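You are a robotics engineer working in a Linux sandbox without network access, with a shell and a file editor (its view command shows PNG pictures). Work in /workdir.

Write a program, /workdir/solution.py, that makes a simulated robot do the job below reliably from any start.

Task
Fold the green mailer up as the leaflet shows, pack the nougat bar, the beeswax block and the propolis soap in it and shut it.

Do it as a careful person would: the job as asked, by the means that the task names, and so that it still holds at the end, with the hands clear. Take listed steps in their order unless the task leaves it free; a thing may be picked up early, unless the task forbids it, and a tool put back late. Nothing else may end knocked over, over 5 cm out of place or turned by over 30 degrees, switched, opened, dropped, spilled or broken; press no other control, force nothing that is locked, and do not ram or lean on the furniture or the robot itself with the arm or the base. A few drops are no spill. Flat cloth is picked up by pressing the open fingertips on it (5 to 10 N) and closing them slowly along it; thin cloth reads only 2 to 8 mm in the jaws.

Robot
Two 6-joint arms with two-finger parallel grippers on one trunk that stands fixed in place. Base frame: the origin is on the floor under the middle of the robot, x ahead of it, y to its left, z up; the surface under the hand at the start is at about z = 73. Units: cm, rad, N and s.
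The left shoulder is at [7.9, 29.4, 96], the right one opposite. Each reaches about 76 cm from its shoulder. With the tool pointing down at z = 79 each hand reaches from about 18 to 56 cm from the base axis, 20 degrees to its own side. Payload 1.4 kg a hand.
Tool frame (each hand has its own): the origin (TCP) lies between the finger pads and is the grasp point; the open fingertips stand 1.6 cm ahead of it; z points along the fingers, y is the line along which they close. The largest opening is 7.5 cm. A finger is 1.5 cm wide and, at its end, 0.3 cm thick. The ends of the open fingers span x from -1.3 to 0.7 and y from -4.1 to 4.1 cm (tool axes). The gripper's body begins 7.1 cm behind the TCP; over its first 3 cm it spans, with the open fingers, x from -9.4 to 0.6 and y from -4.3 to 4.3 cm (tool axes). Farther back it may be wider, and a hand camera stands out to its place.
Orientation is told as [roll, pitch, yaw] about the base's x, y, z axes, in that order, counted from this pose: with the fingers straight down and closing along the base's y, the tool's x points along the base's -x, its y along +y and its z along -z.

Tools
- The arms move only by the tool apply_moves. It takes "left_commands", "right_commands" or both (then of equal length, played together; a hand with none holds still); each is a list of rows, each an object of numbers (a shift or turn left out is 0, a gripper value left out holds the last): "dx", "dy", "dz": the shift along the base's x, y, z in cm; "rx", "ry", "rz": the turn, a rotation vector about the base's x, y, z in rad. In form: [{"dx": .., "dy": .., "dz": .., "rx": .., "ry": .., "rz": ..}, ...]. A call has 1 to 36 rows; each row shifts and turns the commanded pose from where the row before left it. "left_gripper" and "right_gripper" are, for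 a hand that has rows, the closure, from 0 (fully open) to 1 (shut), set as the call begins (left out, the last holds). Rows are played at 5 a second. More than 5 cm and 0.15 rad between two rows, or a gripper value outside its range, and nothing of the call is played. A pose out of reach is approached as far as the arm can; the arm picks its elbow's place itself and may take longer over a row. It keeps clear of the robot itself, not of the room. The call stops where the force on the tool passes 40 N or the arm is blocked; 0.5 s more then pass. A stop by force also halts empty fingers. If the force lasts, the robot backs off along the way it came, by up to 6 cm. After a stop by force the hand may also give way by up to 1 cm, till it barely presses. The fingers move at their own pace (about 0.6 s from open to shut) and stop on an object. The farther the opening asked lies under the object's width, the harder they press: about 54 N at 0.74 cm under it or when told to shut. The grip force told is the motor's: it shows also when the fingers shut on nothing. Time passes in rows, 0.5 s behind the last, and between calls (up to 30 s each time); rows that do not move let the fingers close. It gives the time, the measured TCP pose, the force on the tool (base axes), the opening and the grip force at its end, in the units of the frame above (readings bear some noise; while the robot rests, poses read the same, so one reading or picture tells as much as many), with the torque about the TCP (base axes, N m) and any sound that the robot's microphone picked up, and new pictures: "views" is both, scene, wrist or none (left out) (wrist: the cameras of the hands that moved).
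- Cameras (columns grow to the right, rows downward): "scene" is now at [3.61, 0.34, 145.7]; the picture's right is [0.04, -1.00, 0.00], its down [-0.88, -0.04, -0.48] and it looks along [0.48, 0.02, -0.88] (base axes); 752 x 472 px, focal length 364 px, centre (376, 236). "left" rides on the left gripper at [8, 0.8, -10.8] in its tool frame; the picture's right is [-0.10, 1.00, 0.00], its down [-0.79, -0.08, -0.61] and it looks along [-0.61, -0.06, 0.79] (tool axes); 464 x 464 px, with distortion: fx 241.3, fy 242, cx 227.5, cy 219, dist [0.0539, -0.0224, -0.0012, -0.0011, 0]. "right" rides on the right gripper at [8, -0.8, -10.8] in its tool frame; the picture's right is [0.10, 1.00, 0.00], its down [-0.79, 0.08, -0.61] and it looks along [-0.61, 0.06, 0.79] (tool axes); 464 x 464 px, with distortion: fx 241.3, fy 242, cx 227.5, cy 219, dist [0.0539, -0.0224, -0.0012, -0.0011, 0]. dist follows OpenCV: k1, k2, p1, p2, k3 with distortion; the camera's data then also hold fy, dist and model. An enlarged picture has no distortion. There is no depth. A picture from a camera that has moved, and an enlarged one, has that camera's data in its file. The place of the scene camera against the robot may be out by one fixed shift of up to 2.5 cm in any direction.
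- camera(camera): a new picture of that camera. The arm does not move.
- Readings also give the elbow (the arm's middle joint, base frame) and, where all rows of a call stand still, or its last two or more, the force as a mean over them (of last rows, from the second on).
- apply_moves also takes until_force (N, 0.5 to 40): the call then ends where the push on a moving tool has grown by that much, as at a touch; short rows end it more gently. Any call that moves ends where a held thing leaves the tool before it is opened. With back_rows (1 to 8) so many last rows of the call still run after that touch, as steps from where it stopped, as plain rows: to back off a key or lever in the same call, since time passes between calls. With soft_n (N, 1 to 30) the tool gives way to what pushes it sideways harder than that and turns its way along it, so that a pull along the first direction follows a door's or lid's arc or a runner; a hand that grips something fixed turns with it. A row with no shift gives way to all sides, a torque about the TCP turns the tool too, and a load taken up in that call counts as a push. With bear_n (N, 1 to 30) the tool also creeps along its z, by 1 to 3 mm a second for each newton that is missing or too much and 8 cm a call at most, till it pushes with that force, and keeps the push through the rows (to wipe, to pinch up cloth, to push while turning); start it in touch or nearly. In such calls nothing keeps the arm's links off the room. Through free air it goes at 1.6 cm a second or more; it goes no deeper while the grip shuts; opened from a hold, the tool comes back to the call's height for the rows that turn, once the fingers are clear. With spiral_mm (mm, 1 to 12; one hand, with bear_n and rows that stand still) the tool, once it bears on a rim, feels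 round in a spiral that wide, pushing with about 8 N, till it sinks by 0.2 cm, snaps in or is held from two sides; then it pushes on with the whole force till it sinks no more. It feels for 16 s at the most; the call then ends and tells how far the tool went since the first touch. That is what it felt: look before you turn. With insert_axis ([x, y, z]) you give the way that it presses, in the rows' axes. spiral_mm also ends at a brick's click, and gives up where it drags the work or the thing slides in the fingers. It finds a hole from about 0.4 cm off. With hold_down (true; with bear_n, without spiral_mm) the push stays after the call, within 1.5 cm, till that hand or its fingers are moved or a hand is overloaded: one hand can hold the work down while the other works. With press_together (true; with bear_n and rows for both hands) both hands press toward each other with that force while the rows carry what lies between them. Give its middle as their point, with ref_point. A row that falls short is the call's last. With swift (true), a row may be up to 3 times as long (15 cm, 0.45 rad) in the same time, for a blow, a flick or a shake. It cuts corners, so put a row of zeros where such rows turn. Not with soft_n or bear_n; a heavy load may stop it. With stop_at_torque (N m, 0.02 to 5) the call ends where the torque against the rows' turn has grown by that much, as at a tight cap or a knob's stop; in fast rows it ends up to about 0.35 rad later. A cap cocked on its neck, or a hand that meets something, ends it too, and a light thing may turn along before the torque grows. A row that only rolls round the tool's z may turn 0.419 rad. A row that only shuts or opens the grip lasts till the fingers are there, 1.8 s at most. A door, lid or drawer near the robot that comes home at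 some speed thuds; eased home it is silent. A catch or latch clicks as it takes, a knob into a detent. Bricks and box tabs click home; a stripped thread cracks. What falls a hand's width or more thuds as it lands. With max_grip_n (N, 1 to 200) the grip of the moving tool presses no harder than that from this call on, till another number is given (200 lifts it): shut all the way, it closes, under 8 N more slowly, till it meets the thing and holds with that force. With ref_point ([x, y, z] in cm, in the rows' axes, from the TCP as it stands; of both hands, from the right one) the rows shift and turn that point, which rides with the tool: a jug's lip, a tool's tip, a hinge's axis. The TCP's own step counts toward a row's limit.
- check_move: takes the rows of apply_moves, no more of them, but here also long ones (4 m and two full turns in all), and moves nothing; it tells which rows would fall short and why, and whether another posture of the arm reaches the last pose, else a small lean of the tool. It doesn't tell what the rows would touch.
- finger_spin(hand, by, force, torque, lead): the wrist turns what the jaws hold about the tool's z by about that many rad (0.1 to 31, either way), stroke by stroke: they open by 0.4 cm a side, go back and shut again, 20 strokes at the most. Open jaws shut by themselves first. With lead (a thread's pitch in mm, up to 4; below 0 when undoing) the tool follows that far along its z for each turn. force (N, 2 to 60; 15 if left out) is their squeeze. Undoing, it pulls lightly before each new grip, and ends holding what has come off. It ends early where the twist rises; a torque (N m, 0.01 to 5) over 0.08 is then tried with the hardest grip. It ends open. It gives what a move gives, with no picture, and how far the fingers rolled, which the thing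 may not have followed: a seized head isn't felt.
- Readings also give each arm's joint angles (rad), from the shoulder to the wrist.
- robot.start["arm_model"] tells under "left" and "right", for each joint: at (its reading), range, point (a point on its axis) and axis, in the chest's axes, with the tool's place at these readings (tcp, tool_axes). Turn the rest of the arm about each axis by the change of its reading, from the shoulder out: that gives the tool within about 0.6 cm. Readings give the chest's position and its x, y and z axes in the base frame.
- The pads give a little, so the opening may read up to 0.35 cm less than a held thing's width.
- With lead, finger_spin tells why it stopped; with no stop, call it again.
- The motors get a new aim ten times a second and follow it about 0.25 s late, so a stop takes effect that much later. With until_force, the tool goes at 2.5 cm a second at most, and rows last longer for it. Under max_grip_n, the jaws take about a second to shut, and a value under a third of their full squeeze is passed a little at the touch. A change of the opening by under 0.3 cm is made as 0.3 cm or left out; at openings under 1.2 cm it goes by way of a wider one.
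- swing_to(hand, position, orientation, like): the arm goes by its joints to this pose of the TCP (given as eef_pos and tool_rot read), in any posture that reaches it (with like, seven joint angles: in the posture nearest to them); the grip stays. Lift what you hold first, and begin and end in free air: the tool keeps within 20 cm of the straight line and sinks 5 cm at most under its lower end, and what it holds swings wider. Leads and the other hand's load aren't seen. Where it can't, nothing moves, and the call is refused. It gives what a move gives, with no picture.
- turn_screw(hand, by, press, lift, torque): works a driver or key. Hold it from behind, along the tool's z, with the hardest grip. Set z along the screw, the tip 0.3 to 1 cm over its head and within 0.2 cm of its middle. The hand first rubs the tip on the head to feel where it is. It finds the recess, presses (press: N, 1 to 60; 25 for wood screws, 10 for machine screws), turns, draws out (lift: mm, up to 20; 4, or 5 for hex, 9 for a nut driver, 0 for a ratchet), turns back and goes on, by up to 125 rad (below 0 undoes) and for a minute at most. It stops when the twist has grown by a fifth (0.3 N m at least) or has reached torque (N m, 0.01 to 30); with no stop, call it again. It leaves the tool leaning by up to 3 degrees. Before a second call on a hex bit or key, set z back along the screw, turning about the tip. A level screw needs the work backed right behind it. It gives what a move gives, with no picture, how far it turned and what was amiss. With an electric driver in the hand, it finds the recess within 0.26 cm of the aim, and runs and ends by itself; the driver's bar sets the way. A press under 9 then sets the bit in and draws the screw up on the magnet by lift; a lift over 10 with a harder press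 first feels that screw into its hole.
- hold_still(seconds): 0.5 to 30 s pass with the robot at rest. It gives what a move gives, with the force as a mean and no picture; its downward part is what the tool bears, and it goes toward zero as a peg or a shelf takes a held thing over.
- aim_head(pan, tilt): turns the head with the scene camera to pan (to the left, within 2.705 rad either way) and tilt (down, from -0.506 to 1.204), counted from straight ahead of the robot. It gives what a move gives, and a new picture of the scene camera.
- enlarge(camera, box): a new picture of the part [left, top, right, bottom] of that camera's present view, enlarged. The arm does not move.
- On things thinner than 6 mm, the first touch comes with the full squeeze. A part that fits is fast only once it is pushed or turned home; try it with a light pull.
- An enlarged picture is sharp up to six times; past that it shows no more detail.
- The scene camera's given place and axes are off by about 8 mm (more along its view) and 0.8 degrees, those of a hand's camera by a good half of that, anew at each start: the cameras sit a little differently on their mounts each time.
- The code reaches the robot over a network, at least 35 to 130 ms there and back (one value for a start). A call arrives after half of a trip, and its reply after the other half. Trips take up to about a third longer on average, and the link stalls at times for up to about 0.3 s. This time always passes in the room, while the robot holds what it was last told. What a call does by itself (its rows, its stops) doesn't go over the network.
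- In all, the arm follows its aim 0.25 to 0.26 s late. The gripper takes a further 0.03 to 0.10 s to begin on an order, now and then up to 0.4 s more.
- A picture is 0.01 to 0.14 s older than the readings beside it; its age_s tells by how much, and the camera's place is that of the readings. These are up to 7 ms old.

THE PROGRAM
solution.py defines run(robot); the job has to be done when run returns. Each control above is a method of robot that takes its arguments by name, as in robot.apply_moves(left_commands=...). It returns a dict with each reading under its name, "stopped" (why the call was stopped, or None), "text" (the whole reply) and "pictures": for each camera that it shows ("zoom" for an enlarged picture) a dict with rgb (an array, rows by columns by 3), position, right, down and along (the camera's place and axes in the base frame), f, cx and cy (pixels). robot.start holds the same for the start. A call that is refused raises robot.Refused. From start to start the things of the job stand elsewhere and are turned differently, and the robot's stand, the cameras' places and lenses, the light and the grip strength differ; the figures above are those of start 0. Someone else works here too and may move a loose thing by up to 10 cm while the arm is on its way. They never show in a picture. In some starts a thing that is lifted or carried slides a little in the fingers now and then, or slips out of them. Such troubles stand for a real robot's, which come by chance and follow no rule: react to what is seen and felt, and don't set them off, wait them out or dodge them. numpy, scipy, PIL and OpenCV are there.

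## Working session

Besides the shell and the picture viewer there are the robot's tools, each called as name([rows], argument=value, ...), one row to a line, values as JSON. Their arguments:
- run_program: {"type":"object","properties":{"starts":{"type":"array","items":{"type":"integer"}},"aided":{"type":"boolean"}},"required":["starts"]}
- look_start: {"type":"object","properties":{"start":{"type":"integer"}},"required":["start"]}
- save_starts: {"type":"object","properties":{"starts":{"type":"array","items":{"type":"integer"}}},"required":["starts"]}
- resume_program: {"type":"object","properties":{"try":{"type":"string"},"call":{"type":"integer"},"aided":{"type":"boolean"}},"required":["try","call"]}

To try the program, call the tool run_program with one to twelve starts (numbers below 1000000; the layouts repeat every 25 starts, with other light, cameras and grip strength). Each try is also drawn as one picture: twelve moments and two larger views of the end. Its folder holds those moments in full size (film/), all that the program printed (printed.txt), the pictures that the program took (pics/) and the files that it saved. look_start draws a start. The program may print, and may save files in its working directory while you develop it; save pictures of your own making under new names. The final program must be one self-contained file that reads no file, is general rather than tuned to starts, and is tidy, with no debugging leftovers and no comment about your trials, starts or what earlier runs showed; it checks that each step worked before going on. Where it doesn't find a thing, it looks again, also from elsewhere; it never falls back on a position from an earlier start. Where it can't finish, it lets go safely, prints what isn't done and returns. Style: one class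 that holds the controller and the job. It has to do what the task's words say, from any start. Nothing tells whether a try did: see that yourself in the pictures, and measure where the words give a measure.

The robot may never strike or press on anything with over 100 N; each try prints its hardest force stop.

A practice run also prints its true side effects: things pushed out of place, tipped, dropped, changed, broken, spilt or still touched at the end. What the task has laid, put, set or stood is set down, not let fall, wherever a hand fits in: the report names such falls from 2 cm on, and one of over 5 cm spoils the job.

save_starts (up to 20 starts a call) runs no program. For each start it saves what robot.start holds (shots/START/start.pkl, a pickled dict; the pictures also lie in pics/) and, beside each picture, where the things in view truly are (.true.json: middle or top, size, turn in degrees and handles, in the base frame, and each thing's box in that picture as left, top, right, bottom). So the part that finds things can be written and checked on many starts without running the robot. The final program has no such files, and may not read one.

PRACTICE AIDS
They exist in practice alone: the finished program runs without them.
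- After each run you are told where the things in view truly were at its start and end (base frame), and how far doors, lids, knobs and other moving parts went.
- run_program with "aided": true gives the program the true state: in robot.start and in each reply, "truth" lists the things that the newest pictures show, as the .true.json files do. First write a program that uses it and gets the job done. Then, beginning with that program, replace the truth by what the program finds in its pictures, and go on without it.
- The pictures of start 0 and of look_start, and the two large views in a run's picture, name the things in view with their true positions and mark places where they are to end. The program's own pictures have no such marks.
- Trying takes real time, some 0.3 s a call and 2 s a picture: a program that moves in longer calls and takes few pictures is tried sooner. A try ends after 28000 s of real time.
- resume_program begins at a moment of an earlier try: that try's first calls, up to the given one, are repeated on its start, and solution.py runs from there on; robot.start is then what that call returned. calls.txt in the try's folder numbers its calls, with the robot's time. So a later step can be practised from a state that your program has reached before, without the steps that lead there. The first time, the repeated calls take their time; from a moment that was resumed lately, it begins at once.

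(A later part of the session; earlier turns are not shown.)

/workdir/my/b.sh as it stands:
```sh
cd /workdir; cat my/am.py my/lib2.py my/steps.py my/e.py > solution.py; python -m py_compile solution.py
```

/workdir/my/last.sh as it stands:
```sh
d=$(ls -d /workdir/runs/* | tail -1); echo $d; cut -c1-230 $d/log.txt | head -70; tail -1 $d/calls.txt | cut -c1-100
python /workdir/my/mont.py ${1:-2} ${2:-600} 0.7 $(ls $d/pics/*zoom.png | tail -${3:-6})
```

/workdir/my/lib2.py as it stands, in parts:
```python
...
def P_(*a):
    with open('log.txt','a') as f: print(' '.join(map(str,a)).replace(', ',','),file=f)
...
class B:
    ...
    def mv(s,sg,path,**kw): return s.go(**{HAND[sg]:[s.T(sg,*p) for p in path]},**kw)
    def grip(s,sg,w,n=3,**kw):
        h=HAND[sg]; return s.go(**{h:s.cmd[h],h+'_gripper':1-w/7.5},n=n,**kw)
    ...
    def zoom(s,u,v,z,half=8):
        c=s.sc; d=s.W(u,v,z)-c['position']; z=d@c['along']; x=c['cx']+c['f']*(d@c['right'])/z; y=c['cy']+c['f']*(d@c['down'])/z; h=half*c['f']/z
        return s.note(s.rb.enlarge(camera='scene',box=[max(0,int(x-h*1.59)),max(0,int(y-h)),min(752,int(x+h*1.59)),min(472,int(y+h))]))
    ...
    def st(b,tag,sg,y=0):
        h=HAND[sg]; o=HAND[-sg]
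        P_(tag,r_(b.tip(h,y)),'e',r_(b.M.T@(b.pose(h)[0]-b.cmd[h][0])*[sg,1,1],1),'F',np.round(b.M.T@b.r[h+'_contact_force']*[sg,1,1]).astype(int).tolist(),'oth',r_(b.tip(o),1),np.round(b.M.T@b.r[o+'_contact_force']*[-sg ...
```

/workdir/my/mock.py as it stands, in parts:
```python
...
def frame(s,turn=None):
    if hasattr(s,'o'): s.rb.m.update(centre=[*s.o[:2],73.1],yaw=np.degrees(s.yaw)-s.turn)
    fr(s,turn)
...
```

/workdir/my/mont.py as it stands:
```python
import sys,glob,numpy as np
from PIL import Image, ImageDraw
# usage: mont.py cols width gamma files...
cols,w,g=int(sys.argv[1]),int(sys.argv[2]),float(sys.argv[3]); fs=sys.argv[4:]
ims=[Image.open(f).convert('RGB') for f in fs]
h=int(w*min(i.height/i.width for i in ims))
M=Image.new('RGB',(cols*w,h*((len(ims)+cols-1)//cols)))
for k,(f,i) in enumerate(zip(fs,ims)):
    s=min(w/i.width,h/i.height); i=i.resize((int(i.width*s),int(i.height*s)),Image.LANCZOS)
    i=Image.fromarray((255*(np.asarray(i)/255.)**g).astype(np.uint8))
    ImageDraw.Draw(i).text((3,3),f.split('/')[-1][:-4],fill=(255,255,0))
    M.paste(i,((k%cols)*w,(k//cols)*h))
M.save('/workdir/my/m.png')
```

resume_program(try="053_start15", call=176, aided=true)

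```text
start 15: the program ran to its end; ended at 241 s after 13 calls; force stops 0; side effects: none; picture: runs/054_start15/film.png
truly, at the start (base frame, cm): green mailer middle [45.6, -4.2, 73.1], turned -12.0 degrees; nougat bar middle [41.9, 25.3, 73.8], turned 0.0 degrees; green mailer inside top [45.6, -3.8, 73.3], turned -12.0 degrees; beeswax block middle [56.5, 21.8, 73.8], turned 171.0 degrees; propolis soap middle [33.4, -20.3, 73.9], turned -162.0 degrees; green mailer left front ear middle [34.4, -8.9, 73.1], turned to -0.0 degrees (shut 90.0, open 0.0); green mailer front wall middle [44.1, -11.0, 73.1], turned to 0.0 degrees (shut 90.0, open 0.0); green mailer left outer wall middle [35.0, -2.0, 73.1], turned to -0.0 degrees (shut 90.0, open 0.0); green mailer left wall top middle [32.3, -1.5, 73.1], turned to -0.0 degrees (shut 90.0, open 0.0); green mailer left inner wall middle [29.7, -0.9, 73.1], turned to 0.0 degrees (shut 90.0, open 0.0); green mailer right front ear middle [53.9, -12.9, 73.1], turned to -0.0 degrees (shut 90.0, open 0.0); green mailer left lid wing middle [39.7, 11.4, 73.1], turned to 0.0 degrees (shut 90.0, open 0.0); green mailer left back ear middle [37.2, 4.6, 73.1], turned to 0.0 degrees (shut 90.0, open 0.0); green mailer back wall middle [47.0, 2.8, 73.1], turned to -0.0 degrees (shut 90.0, open 0.0); green mailer right outer wall middle [56.1, -6.3, 73.1], turned to -0.0 degrees (shut 90.0, open 0.0); green mailer right wall top middle [58.8, -6.9, 73.1], turned to -0.0 degrees (shut 90.0, open 0.0)
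truly, at the end (base frame, cm): green mailer middle [40.4, -0.2, 73.1], turned -88.0 degrees; nougat bar middle [41.9, 25.3, 73.8], turned 0.0 degrees; green mailer inside top [40.8, -0.2, 73.3], turned -88.0 degrees; beeswax block middle [56.5, 21.8, 73.8], turned 171.0 degrees; propolis soap middle [33.0, -20.4, 73.9], turned -159.0 degrees; green mailer right lid wing middle [46.8, -8.9, 82.2], turned to -1.5 degrees (shut 90.0, open 0.0); green mailer right wall top middle [40.7, -8.2, 78.1], turned to 70.4 degrees (shut 90.0, open 0.0); green mailer right outer wall middle [40.8, -8.5, 75.6], turned to 89.6 degrees (shut 90.0, open 0.0); green mailer right inner wall middle [40.7, -7.8, 75.9], turned to 106.6 degrees (shut 90.0, open 0.0); green mailer right front ear middle [37.6, -8.3, 75.7], turned to 89.3 degrees (shut 90.0, open 0.0); green mailer right back ear middle [43.4, -8.1, 75.4], turned to 89.4 degrees (shut 90.0, open 0.0); green mailer left lid wing middle [46.1, 8.9, 82.3], turned to 0.1 degrees (shut 90.0, open 0.0); green mailer left inner wall middle [39.9, 15.9, 73.3], turned to 0.0 degrees (shut 90.0, open 0.0); green mailer left front ear middle [36.9, 8.2, 75.7], turned to 75.2 degrees (shut 90.0, open 0.0); green mailer left wall top middle [39.9, 13.3, 73.2], turned to 0.5 degrees (shut 90.0, open 0.0); green mailer left outer wall middle [40.0, 10.6, 73.2], turned to 0.9 degrees (shut 90.0, open 0.0)
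truly, parts that move: green mailer left front ear turns from 90 (shut) to 0 (open) degrees: -0 at the start, -0 to 90.4 on the way, 75.2 at the end; green mailer front wall turns from 90 (shut) to 0 (open) degrees: 0 at the start, 0 to 87 on the way, 79.3 at the end; green mailer left outer wall turns from 90 (shut) to 0 (open) degrees: -0 at the start, -0 to 1 on the way, 0.9 at the end; green mailer left wall top turns from 90 (shut) to 0 (open) degrees: -0 at the start, -0 to 0.5 on the way, 0.5 at the end; green mailer left inner wall turns from 90 (shut) to 0 (open) degrees: 0 at the start, 0 to 0 on the way, 0 at the end; green mailer right front ear turns from 90 (shut) to 0 (open) degrees: -0 at the start, -0 to 90 on the way, 89.3 at the end; green mailer left lid wing turns from 90 (shut) to 0 (open) degrees: 0 at the start, 0 to 0.1 on the way, 0.1 at the end; green mailer left back ear turns from 90 (shut) to 0 (open) degrees: 0 at the start, 0 to 90.5 on the way, 64.7 at the end
```

```bash
cd /workdir; bash my/last.sh 2 700 4
```

```text
/workdir/runs/054_start15
4 [7.65,-0.34,5.23] e [-0.2,-0.3,0.1] F [1,-2,8] oth [8.0,-0.7,0.5] [1,0,1] | M[0.0,0.0,0.2] 0 t0 B=91? F=87? Lbe=90 Lfe=90 Lo=1 Rbe=89 Rfe=89 Ri=107 Rw=-2 Ro=90 Rt=71
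['stopped','text','t','chest position','chest axes','head pan,tilt','stops so far','truth','pictures']
8 [7.69,-0.36,5.12] e [-0.1,-0.3,0.0] F [-1,1,6] oth [8.0,-0.7,0.5] [1,-1,0] | M[0.0,0.0,0.2] 0 t0 B=91? F=87? Lbe=90 Lfe=90 Lo=1 Rbe=89 Rfe=89 Ri=107 Rw=-2 Ro=90 Rt=71
['stopped','text','t','chest position','chest axes','head pan,tilt','stops so far','truth','pictures']
14 [7.78,-0.35,4.95] e [-0.0,-0.3,-0.1] F [1,-2,15] oth [8.0,-0.7,0.5] [1,-1,0] | M[0.0,0.0,0.2] 0 t0 B=91? F=87? Lbe=90 Lfe=90 Lo=1 Rbe=89 Rfe=89 Ri=107 Rw=-2 Ro=90 Rt=71
['stopped','text','t','chest position','chest axes','head pan,tilt','stops so far','truth','pictures']
22 [7.79,-0.48,4.87] e [-0.0,-0.5,-0.2] F [0,1,21] oth [8.0,-0.7,0.5] [1,1,0] | M[0.0,0.0,0.2] 0 t0 B=91? F=87? Lbe=90 Lfe=90 Lo=1 Rbe=89 Rfe=89 Ri=107 Rw=-2 Ro=90 Rt=71
['stopped','text','t','chest position','chest axes','head pan,tilt','stops so far','truth','pictures']
30 [7.96,-0.74,4.62] e [0.1,-0.7,-0.5] F [0,-1,25] oth [8.0,-0.7,0.5] [1,-1,0] | M[0.0,0.0,0.2] 0 t0 B=91? F=87? Lbe=90 Lfe=90 Lo=1 Rbe=89 Rfe=89 Ri=107 Rw=-2 Ro=90 Rt=71
['stopped','text','t','chest position','chest axes','head pan,tilt','stops so far','truth','pictures']
free [13.74,-1.02,11.06] e [-0.3,-0.0,0.1] F [0,5,-1] oth [7.9,-0.7,0.5] [1,-1,1] | M[0.2,-0.1,0.2] -1 t0 B=91 F=87 Lbe=89 Lfe=90 Lo=1 Rbe=89? Rfe=89? Ri=107? Rw=-2 Ro=90 Rt=70
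free [13.77,-1.07,11.04] e [-0.2,-0.1,0.0] F [0,2,-1] oth [15.9,-2.8,11.0] [-1,-4,0] | M[0.2,-0.1,0.1] -1 t0 B=91? F=79? Lbe=65? Lfe=75 Rbe=89 Rfe=89 Ri=107 Rw=-2 Ro=90 Rt=70
189 241.2 s enlarge
```

View /workdir/my/m.png

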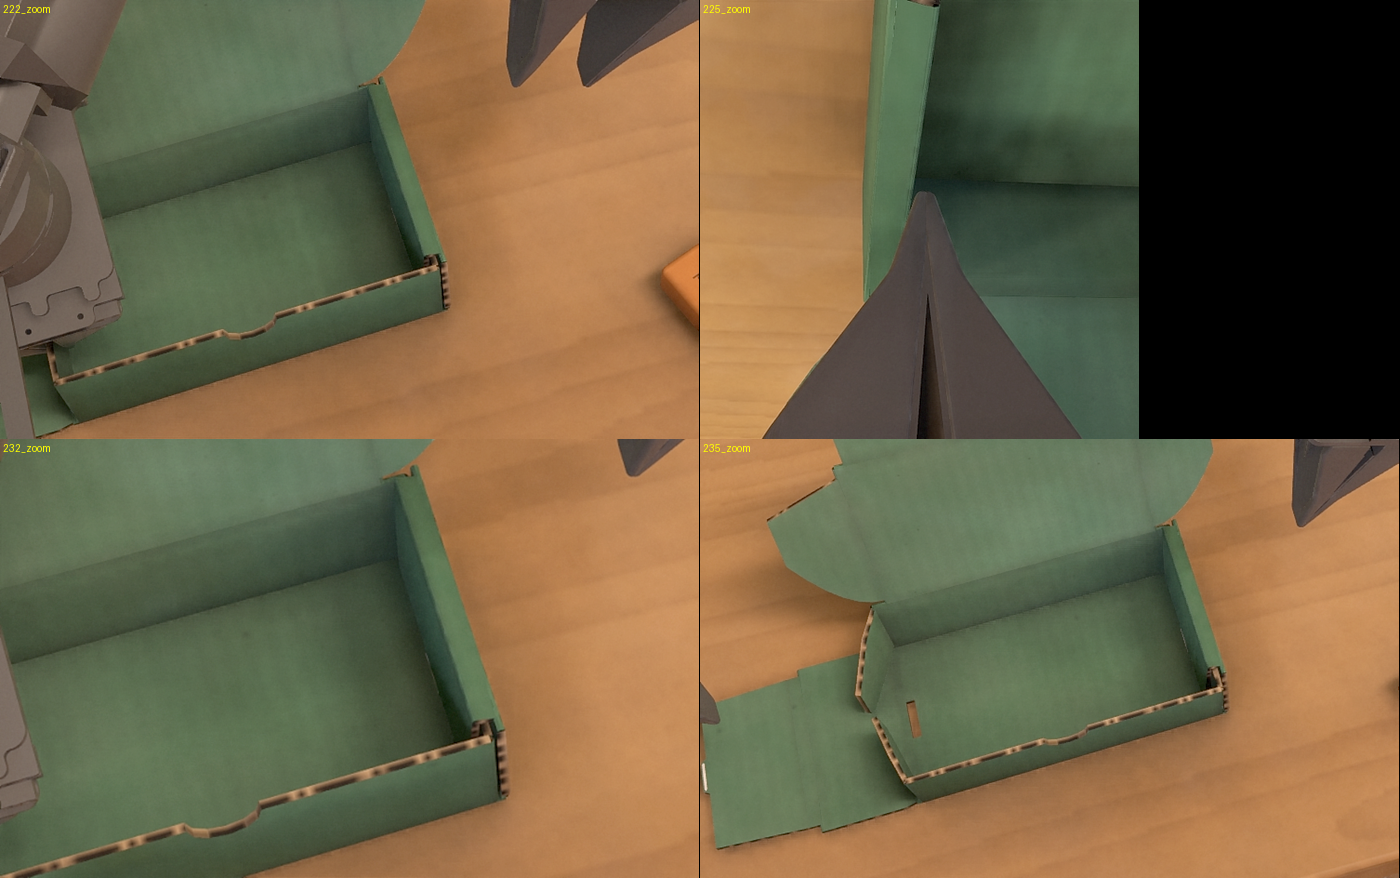

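```bash
cd /workdir
cat > my/e.py <<'E'
def run(robot):
    b=B(robot); b.frame(0); A=1
    o=(-6,-22,-90,0)
    b.mv(A,[(8,-2.5,8,0,-22,-90),(7.9,0,1.8,*o)],right_gripper=1-2.2/7.5)
    b.grip(A,0,5,max_grip_n=5); b.st('touch',A); P_(b.r['right_width'],b.r['right_grasp_force'])
    for N,z in ((5,1.4),(10,1.1),(16,.8),(25,.5),(40,.3),(8,.3)):
        r=b.mv(A,[(7.9,0,z,*o)],n=4,max_grip_n=N); b.st(N,A); P_('   ',b.r['right_width'],b.r['right_grasp_force'],[k for k in r if not k.startswith(('left','right'))][7:])
    b.grip(A,2.2,max_grip_n=200); b.mv(A,[(8,-2.5,8,0,-22,-90),(14,-1,11,25,-10,-90)]); b.st('free',A); b.zoom(5,0,2,7)
E
bash my/b.sh
```

```text
(no output)
```

resume_program(try="053_start15", call=176, aided=true)

```text
start 15: the program crashed; ended at 235 s after 5 calls; force stops 0; side effects: parcel left front ear is still touched; parcel left back ear is still touched; parcel right side is still touched; parcel right inner is still touched; picture: runs/055_start15/film.png
truly, at the start (base frame, cm): green mailer middle [45.6, -4.2, 73.1], turned -12.0 degrees; nougat bar middle [41.9, 25.3, 73.8], turned 0.0 degrees; green mailer inside top [45.6, -3.8, 73.3], turned -12.0 degrees; beeswax block middle [56.5, 21.8, 73.8], turned 171.0 degrees; propolis soap middle [33.4, -20.3, 73.9], turned -162.0 degrees; green mailer left front ear middle [34.4, -8.9, 73.1], turned to -0.0 degrees (shut 90.0, open 0.0); green mailer front wall middle [44.1, -11.0, 73.1], turned to 0.0 degrees (shut 90.0, open 0.0); green mailer left outer wall middle [35.0, -2.0, 73.1], turned to -0.0 degrees (shut 90.0, open 0.0); green mailer left wall top middle [32.3, -1.5, 73.1], turned to -0.0 degrees (shut 90.0, open 0.0); green mailer left inner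 wall middle [29.7, -0.9, 73.1], turned to 0.0 degrees (shut 90.0, open 0.0); green mailer right front ear middle [53.9, -12.9, 73.1], turned to -0.0 degrees (shut 90.0, open 0.0); green mailer left lid wing middle [39.7, 11.4, 73.1], turned to 0.0 degrees (shut 90.0, open 0.0); green mailer left back ear middle [37.2, 4.6, 73.1], turned to 0.0 degrees (shut 90.0, open 0.0); green mailer back wall middle [47.0, 2.8, 73.1], turned to -0.0 degrees (shut 90.0, open 0.0); green mailer right outer wall middle [56.1, -6.3, 73.1], turned to -0.0 degrees (shut 90.0, open 0.0); green mailer right wall top middle [58.8, -6.9, 73.1], turned to -0.0 degrees (shut 90.0, open 0.0)
truly, at the end (base frame, cm): green mailer middle [40.6, 0.0, 73.2], turned -87.0 degrees; nougat bar middle [41.9, 25.3, 73.8], turned 0.0 degrees; green mailer inside top [40.9, 0.0, 73.3], turned -87.0 degrees; beeswax block middle [56.5, 21.8, 73.8], turned 171.0 degrees; propolis soap middle [33.0, -20.4, 73.9], turned -159.0 degrees; green mailer left front ear middle [37.3, 7.8, 75.5], turned to 90.3 degrees (shut 90.0, open 0.0); green mailer right wall top middle [41.0, -8.0, 78.1], turned to 68.7 degrees (shut 90.0, open 0.0); green mailer left outer wall middle [40.0, 10.8, 73.2], turned to 1.0 degrees (shut 90.0, open 0.0); green mailer right front ear middle [38.2, -8.1, 75.5], turned to 89.5 degrees (shut 90.0, open 0.0); green mailer right inner wall middle [40.9, -7.5, 75.9], turned to 107.3 degrees (shut 90.0, open 0.0); green mailer left back ear middle [42.8, 8.1, 75.4], turned to 90.4 degrees (shut 90.0, open 0.0); green mailer right outer wall middle [41.0, -8.3, 75.6], turned to 90.0 degrees (shut 90.0, open 0.0); green mailer left wall top middle [39.9, 13.5, 73.3], turned to 0.5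 degrees (shut 90.0, open 0.0); green mailer left inner wall middle [39.7, 16.1, 73.4], turned to 0.0 degrees (shut 90.0, open 0.0); green mailer right lid wing middle [47.0, -8.6, 82.3], turned to -1.5 degrees (shut 90.0, open 0.0); green mailer front wall middle [35.8, -0.2, 75.5], turned to 86.9 degrees (shut 90.0, open 0.0)
truly, parts that move: green mailer left front ear turns from 90 (shut) to 0 (open) degrees: -0 at the start, -0 to 90.3 on the way, 90.3 at the end; green mailer front wall turns from 90 (shut) to 0 (open) degrees: 0 at the start, 0 to 87 on the way, 86.9 at the end; green mailer left outer wall turns from 90 (shut) to 0 (open) degrees: -0 at the start, -0 to 1 on the way, 1 at the end; green mailer left wall top turns from 90 (shut) to 0 (open) degrees: -0 at the start, -0 to 0.5 on the way, 0.5 at the end; green mailer left inner wall turns from 90 (shut) to 0 (open) degrees: 0 at the start, 0 to 0 on the way, 0 at the end; green mailer right front ear turns from 90 (shut) to 0 (open) degrees: -0 at the start, -0 to 89.5 on the way, 89.5 at the end; green mailer left lid wing turns from 90 (shut) to 0 (open) degrees: 0 at the start, 0 to 0.1 on the way, 0.1 at the end; green mailer left back ear turns from 90 (shut) to 0 (open) degrees: 0 at the start, 0 to 90.4 on the way, 90.4 at the end
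Traceback (most recent call last):
  File "solution.py", line 184, in run
    r=b.mv(A,[(7.9,0,z,*o)],n=4,max_grip_n=N); b.st(N,A); P_('   ',b.r['right_width'],b.r['right_grasp_force'],[k for k in r if not k.startswith(('left','right'))][7:])
  File "solution.py", line 62, in mv
    def mv(s,sg,path,**kw): return s.go(**{HAND[sg]:[s.T(sg,*p) for p in path]},**kw)
                                   ~~~~^^^^^^^^^^^^^^^^^^^^^^^^^^^^^^^^^^^^^^^^^^^^^^
  File "solution.py", line 93, in go
    if s.nshort>2: raise RuntimeError('reach')
                   ^^^^^^^^^^^^^^^^^^^^^^^^^^^
RuntimeError: reach
```

```bash
cd /workdir; bash my/last.sh 2 700 4
```

```text
/workdir/runs/055_start15
[231.6]  r:[7.75,-1.36,4.72] e[0.0,0.0,0.0] F[0,0,-1] w2.1  <right hand o=row 6 (row 6: the arm would meet the other arm; short by 0.9 cm and 0.017 rad)> | M[0.0,0.0,0.2] 0 t0 B=91? F=87 Lbe=90 Lfe=90 Lo=1 Rfe=89 Ri=107 Rw=-2 Ro=9
touch [7.89,-1.36,4.73] e [0.1,0.0,0.0] F [0,0,1] oth [8.0,-0.7,0.5] [1,-1,1] | M[0.0,0.0,0.2] 0 t0 B=91? F=87 Lbe=90 Lfe=90 Lo=1 Rfe=90 Ri=107 Rw=-2 Ro=90 Rt=69
0.93 7.0
[234.5]  r:[7.89,-1.36,4.73] e[0.0,0.0,0.0] F[1,0,1] w0.9  <right hand o=row 1 (row 1: the arm would meet the other arm; short by 0.8 cm and 0.017 rad)> | M[0.0,0.0,0.2] 0 t0 B=91? F=87 Lbe=90 Lfe=90 Lo=1 Rfe=90 Ri=107 Rw=-2 Ro=90
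5 [7.89,-1.36,4.73] e [0.0,0.0,0.0] F [1,0,1] oth [8.0,-0.7,0.5] [1,-1,0] | M[0.0,0.0,0.2] 0 t0 B=91? F=87 Lbe=90 Lfe=90 Lo=1 Rfe=90 Ri=107 Rw=-2 Ro=90 Rt=69
    0.93 6.9 ['truth','pictures']
[235.3]  r:[7.89,-1.36,4.73] e[0.0,0.0,0.0] F[0,-1,1] w0.9  <right hand o=row 1 (row 1: the arm would meet the other arm; short by 1.0 cm and 0.017 rad)> | M[0.0,0.1,0.2] 0 t0 B=91? F=87 Lbe=90 Lfe=90 Lo=1 Rfe=90 Ri=107 Rw=-2 Ro=9
181 235.3 s apply_moves
```

```bash
cd /workdir; cat > my/e.py <<'E'
def run(robot):
    b=B(robot); b.frame(0); A=1
    o=(0,-22,-90,0)
    def g(t): b.st(t,A); P_('   ',b.r['right_width'],b.r['right_grasp_force'],[k for k in b.r if not k.startswith(('left','right'))][7:-2])
    b.mv(A,[(8,-2.5,8,0,-22,-90),(7.9,0,1.8,*o)],right_gripper=1-2.2/7.5)
    b.grip(A,0,5,max_grip_n=5); g('touch')
    for N,z in ((12,1.7),(20,1.6),(60,1.6),(12,1.2),(6,.8),(3,.5)):
        r=b.mv(A,[(7.9,0,z,*o)],n=4,max_grip_n=N); g(N)
    b.grip(A,2.2,max_grip_n=200); b.mv(A,[(8,-2.5,8,0,-22,-90),(14,-1,11,25,-10,-90)]); b.st('free',A); b.zoom(5,0,2,7)
E
bash my/b.sh
```

```text
(no output)
```

resume_program(try="053_start15", call=176, aided=true)

```text
start 15: the program ran to its end; ended at 245 s after 12 calls; force stops 0; side effects: parcel left front ear is still touched; parcel left back ear is still touched; picture: runs/056_start15/film.png
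truly, at the start (base frame, cm): green mailer middle [45.6, -4.2, 73.1], turned -12.0 degrees; nougat bar middle [41.9, 25.3, 73.8], turned 0.0 degrees; green mailer inside top [45.6, -3.8, 73.3], turned -12.0 degrees; beeswax block middle [56.5, 21.8, 73.8], turned 171.0 degrees; propolis soap middle [33.4, -20.3, 73.9], turned -162.0 degrees; green mailer left front ear middle [34.4, -8.9, 73.1], turned to -0.0 degrees (shut 90.0, open 0.0); green mailer front wall middle [44.1, -11.0, 73.1], turned to 0.0 degrees (shut 90.0, open 0.0); green mailer left outer wall middle [35.0, -2.0, 73.1], turned to -0.0 degrees (shut 90.0, open 0.0); green mailer left wall top middle [32.3, -1.5, 73.1], turned to -0.0 degrees (shut 90.0, open 0.0); green mailer left inner wall middle [29.7, -0.9, 73.1], turned to 0.0 degrees (shut 90.0, open 0.0); green mailer right front ear middle [53.9, -12.9, 73.1], turned to -0.0 degrees (shut 90.0, open 0.0); green mailer left lid wing middle [39.7, 11.4, 73.1], turned to 0.0 degrees (shut 90.0, open 0.0); green mailer left back ear middle [37.2, 4.6, 73.1], turned to 0.0 degrees (shut 90.0, open 0.0); green mailer back wall middle [47.0, 2.8, 73.1], turned to -0.0 degrees (shut 90.0, open 0.0); green mailer right outer wall middle [56.1, -6.3, 73.1], turned to -0.0 degrees (shut 90.0, open 0.0); green mailer right wall top middle [58.8, -6.9, 73.1], turned to -0.0 degrees (shut 90.0, open 0.0)
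truly, at the end (base frame, cm): green mailer middle [40.6, 0.1, 73.2], turned -86.0 degrees; nougat bar middle [41.9, 25.3, 73.8], turned 0.0 degrees; green mailer inside top [41.0, 0.1, 73.3], turned -86.0 degrees; beeswax block middle [56.5, 21.8, 73.8], turned 171.0 degrees; propolis soap middle [33.0, -20.4, 73.9], turned -159.0 degrees; green mailer left front ear middle [37.3, 7.8, 75.5], turned to 90.8 degrees (shut 90.0, open 0.0); green mailer left outer wall middle [40.0, 10.8, 73.2], turned to 1.0 degrees (shut 90.0, open 0.0); green mailer left back ear middle [42.8, 8.2, 75.4], turned to 91.0 degrees (shut 90.0, open 0.0); green mailer left wall top middle [39.8, 13.5, 73.3], turned to 0.5 degrees (shut 90.0, open 0.0); green mailer left inner wall middle [39.6, 16.2, 73.4], turned to 0.0 degrees (shut 90.0, open 0.0); green mailer front wall middle [35.9, -0.2, 75.5], turned to 87.0 degrees (shut 90.0, open 0.0); green mailer right lid wing middle [47.2, -8.5, 82.3], turned to -1.5 degrees (shut 90.0, open 0.0); green mailer back wall middle [45.2, 0.4, 75.6], turned to 91.3 degrees (shut 90.0, open 0.0); green mailer right wall top middle [41.1, -7.9, 78.0], turned to 79.7 degrees (shut 90.0, open 0.0); green mailer left lid wing middle [46.0, 9.3, 82.3], turned to 0.1 degrees (shut 90.0, open 0.0); green mailer right outer wall middle [41.1, -8.3, 75.6], turned to 89.5 degrees (shut 90.0, open 0.0)
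truly, parts that move: green mailer left front ear turns from 90 (shut) to 0 (open) degrees: -0 at the start, -0 to 90.9 on the way, 90.8 at the end; green mailer front wall turns from 90 (shut) to 0 (open) degrees: 0 at the start, 0 to 87 on the way, 87 at the end; green mailer left outer wall turns from 90 (shut) to 0 (open) degrees: -0 at the start, -0 to 1 on the way, 1 at the end; green mailer left wall top turns from 90 (shut) to 0 (open) degrees: -0 at the start, -0 to 0.5 on the way, 0.5 at the end; green mailer left inner wall turns from 90 (shut) to 0 (open) degrees: 0 at the start, 0 to 0 on the way, 0 at the end; green mailer right front ear turns from 90 (shut) to 0 (open) degrees: -0 at the start, -0 to 89.8 on the way, 89.3 at the end; green mailer left lid wing turns from 90 (shut) to 0 (open) degrees: 0 at the start, 0 to 0.1 on the way, 0.1 at the end; green mailer left back ear turns from 90 (shut) to 0 (open) degrees: 0 at the start, 0 to 91.1 on the way, 91 at the end
```

```bash
cd /workdir; bash my/last.sh 2 700 4
```

```text
/workdir/runs/056_start15
touch [7.84,-0.03,1.88] e [-0.1,-0.0,0.1] F [1,-2,0] oth [8.1,-0.7,0.5] [1,-1,1] | M[-0.1,0.0,0.2] 0 t0 B=91? F=87 Lbe=91 Lfe=91 Lo=1 Rfe=90 Ri=111 Rw=-2 Ro=90 Rt=69
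    0.87 19.7 []
12 [7.83,-0.04,1.84] e [-0.1,-0.0,0.1] F [0,0,5] oth [8.1,-0.7,0.5] [2,-1,0] | M[-0.1,0.1,0.2] 0 t0 B=91? F=87 Lbe=91 Lfe=91 Lo=1 Rfe=90 Ri=111 Rw=-2 Ro=90 Rt=69
    0.87 19.9 []
20 [7.8,-0.06,1.83] e [-0.1,-0.1,0.2] F [0,0,5] oth [8.1,-0.7,0.5] [1,-1,0] | M[-0.1,0.1,0.2] 0 t0 B=91? F=87 Lbe=91 Lfe=91 Lo=1 Rfe=90 Ri=111 Rw=-2 Ro=90 Rt=69
    0.87 20.5 []
60 [7.8,-0.06,1.83] e [-0.1,-0.1,0.2] F [0,0,6] oth [8.1,-0.7,0.5] [1,-1,0] | M[-0.1,0.1,0.2] 0 t0 B=91? F=87 Lbe=91 Lfe=91 Lo=1 Rfe=90 Ri=111 Rw=-2 Ro=90 Rt=69
    0.87 20.1 []
12 [7.78,-0.09,1.72] e [-0.1,-0.1,0.5] F [1,-2,14] oth [8.1,-0.7,0.5] [1,-1,0] | M[-0.1,0.1,0.2] 1 t0 B=91? F=87 Lbe=91 Lfe=91 Lo=1 Rfe=90 Ri=111 Rw=-2 Ro=90 Rt=69
    0.87 20.0 []
6 [7.85,-0.08,1.59] e [-0.1,-0.1,0.8] F [3,-7,21] oth [8.1,-0.7,0.5] [0,0,0] | M[-0.1,0.1,0.2] 1 t0 B=91? F=87 Lbe=91 Lfe=91 Lo=1 Rfe=90 Ri=106 Rw=-2 Ro=90 Rt=74
    0.9 21.6 []
[241.9]  r:[7.9,-0.01,1.46] e[-0.0,-0.0,1.0] F[4,-7,25] w0.9  <heard=click> | M[-0.1,0.1,0.2] 1 t0 B=91? F=87 Lbe=91 Lfe=91 Lo=1 Rfe=90 Ri=100 Rw=-2 Ro=90 Rt=80
3 [7.9,-0.01,1.46] e [-0.0,-0.0,1.0] F [4,-7,25] oth [8.1,-0.7,0.5] [0,0,2] | M[-0.1,0.1,0.2] 1 t0 B=91? F=87 Lbe=91 Lfe=91 Lo=1 Rfe=90 Ri=100 Rw=-2 Ro=90 Rt=80
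    0.9 21.6 ['stops so far']
free [13.81,-0.92,11.04] e [-0.2,0.1,0.0] F [1,-1,0] oth [8.0,-0.7,0.5] [1,0,0] | M[-0.1,0.1,0.2] 1 t0 B=91 F=87 Lbe=91 Lfe=91 Lo=1 Rfe=89? Ri=99? Rw=-2 Ro=90 Rt=80
188 245.3 s enlarge
```

```bash
cd /workdir; ls; ls my
```

```text
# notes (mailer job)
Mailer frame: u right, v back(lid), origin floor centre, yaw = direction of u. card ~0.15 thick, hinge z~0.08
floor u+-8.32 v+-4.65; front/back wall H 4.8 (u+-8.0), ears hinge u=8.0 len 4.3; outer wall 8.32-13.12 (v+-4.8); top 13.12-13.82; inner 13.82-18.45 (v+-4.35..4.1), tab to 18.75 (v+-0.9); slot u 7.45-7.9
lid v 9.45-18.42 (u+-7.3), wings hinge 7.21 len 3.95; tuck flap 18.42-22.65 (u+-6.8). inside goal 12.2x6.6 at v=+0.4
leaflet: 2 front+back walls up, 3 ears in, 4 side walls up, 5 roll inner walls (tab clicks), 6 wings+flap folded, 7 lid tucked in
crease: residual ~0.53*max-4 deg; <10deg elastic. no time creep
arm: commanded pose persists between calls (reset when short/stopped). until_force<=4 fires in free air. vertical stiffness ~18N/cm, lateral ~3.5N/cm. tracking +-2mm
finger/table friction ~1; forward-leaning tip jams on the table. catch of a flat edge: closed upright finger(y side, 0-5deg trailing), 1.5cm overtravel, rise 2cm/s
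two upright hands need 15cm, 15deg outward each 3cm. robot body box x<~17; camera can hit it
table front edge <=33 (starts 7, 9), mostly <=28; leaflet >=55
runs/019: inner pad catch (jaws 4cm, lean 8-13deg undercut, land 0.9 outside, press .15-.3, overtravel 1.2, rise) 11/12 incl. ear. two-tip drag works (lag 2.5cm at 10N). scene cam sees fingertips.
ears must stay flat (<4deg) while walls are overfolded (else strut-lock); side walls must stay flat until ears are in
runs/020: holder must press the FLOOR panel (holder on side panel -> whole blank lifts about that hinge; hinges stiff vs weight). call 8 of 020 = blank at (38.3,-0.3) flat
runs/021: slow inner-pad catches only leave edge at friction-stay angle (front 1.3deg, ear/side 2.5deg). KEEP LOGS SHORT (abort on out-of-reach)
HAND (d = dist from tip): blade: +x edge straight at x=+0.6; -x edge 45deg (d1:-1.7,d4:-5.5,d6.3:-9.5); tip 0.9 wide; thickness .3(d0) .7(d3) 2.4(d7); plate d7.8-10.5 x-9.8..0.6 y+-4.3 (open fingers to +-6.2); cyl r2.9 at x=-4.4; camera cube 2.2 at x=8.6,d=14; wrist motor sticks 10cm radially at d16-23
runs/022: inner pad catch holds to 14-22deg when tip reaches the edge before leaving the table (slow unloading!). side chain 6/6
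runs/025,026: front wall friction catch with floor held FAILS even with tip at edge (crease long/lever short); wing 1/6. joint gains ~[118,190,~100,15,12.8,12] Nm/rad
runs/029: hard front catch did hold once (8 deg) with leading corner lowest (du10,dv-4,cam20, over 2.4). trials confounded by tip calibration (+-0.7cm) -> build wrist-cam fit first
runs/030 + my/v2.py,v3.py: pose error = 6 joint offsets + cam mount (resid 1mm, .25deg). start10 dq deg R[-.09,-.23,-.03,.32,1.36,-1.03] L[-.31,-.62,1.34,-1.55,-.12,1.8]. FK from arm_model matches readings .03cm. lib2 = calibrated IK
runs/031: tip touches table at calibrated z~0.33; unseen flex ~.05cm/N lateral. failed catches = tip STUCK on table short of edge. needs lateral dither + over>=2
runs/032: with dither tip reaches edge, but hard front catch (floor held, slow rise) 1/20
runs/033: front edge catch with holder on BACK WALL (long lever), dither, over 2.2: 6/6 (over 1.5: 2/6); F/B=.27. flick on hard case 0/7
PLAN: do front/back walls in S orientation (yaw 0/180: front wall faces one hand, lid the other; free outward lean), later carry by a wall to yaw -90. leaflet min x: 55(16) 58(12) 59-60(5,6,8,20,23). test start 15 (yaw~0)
runs/034,035: start15 LEFT arm is really ~6.5deg off (not due to joint limit) -> wrist fit needs coarse +-60px search. far+high+upright hits joint 4 end
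__pycache__
my
pics
runs
shots
solution.py
start0
am.py
b.sh
blank.png
e.py
e1.py
e10.py
e2.py
e3.py
e4.py
e5.py
e6.py
e7.py
e8.py
e9.py
geo.py
hview.py
ik.py
k.py
kfit.py
last.sh
leaf.png
lib0.py
lib1.py
lib2.py
m.png
m2.png
mock.py
mont.py
mont0.png
mont1.png
mont2.png
rect.png
rect.py
steps.py
t_left.png
t_right.png
top.py
v1.py
v2.py
v3.py
v4.py
```

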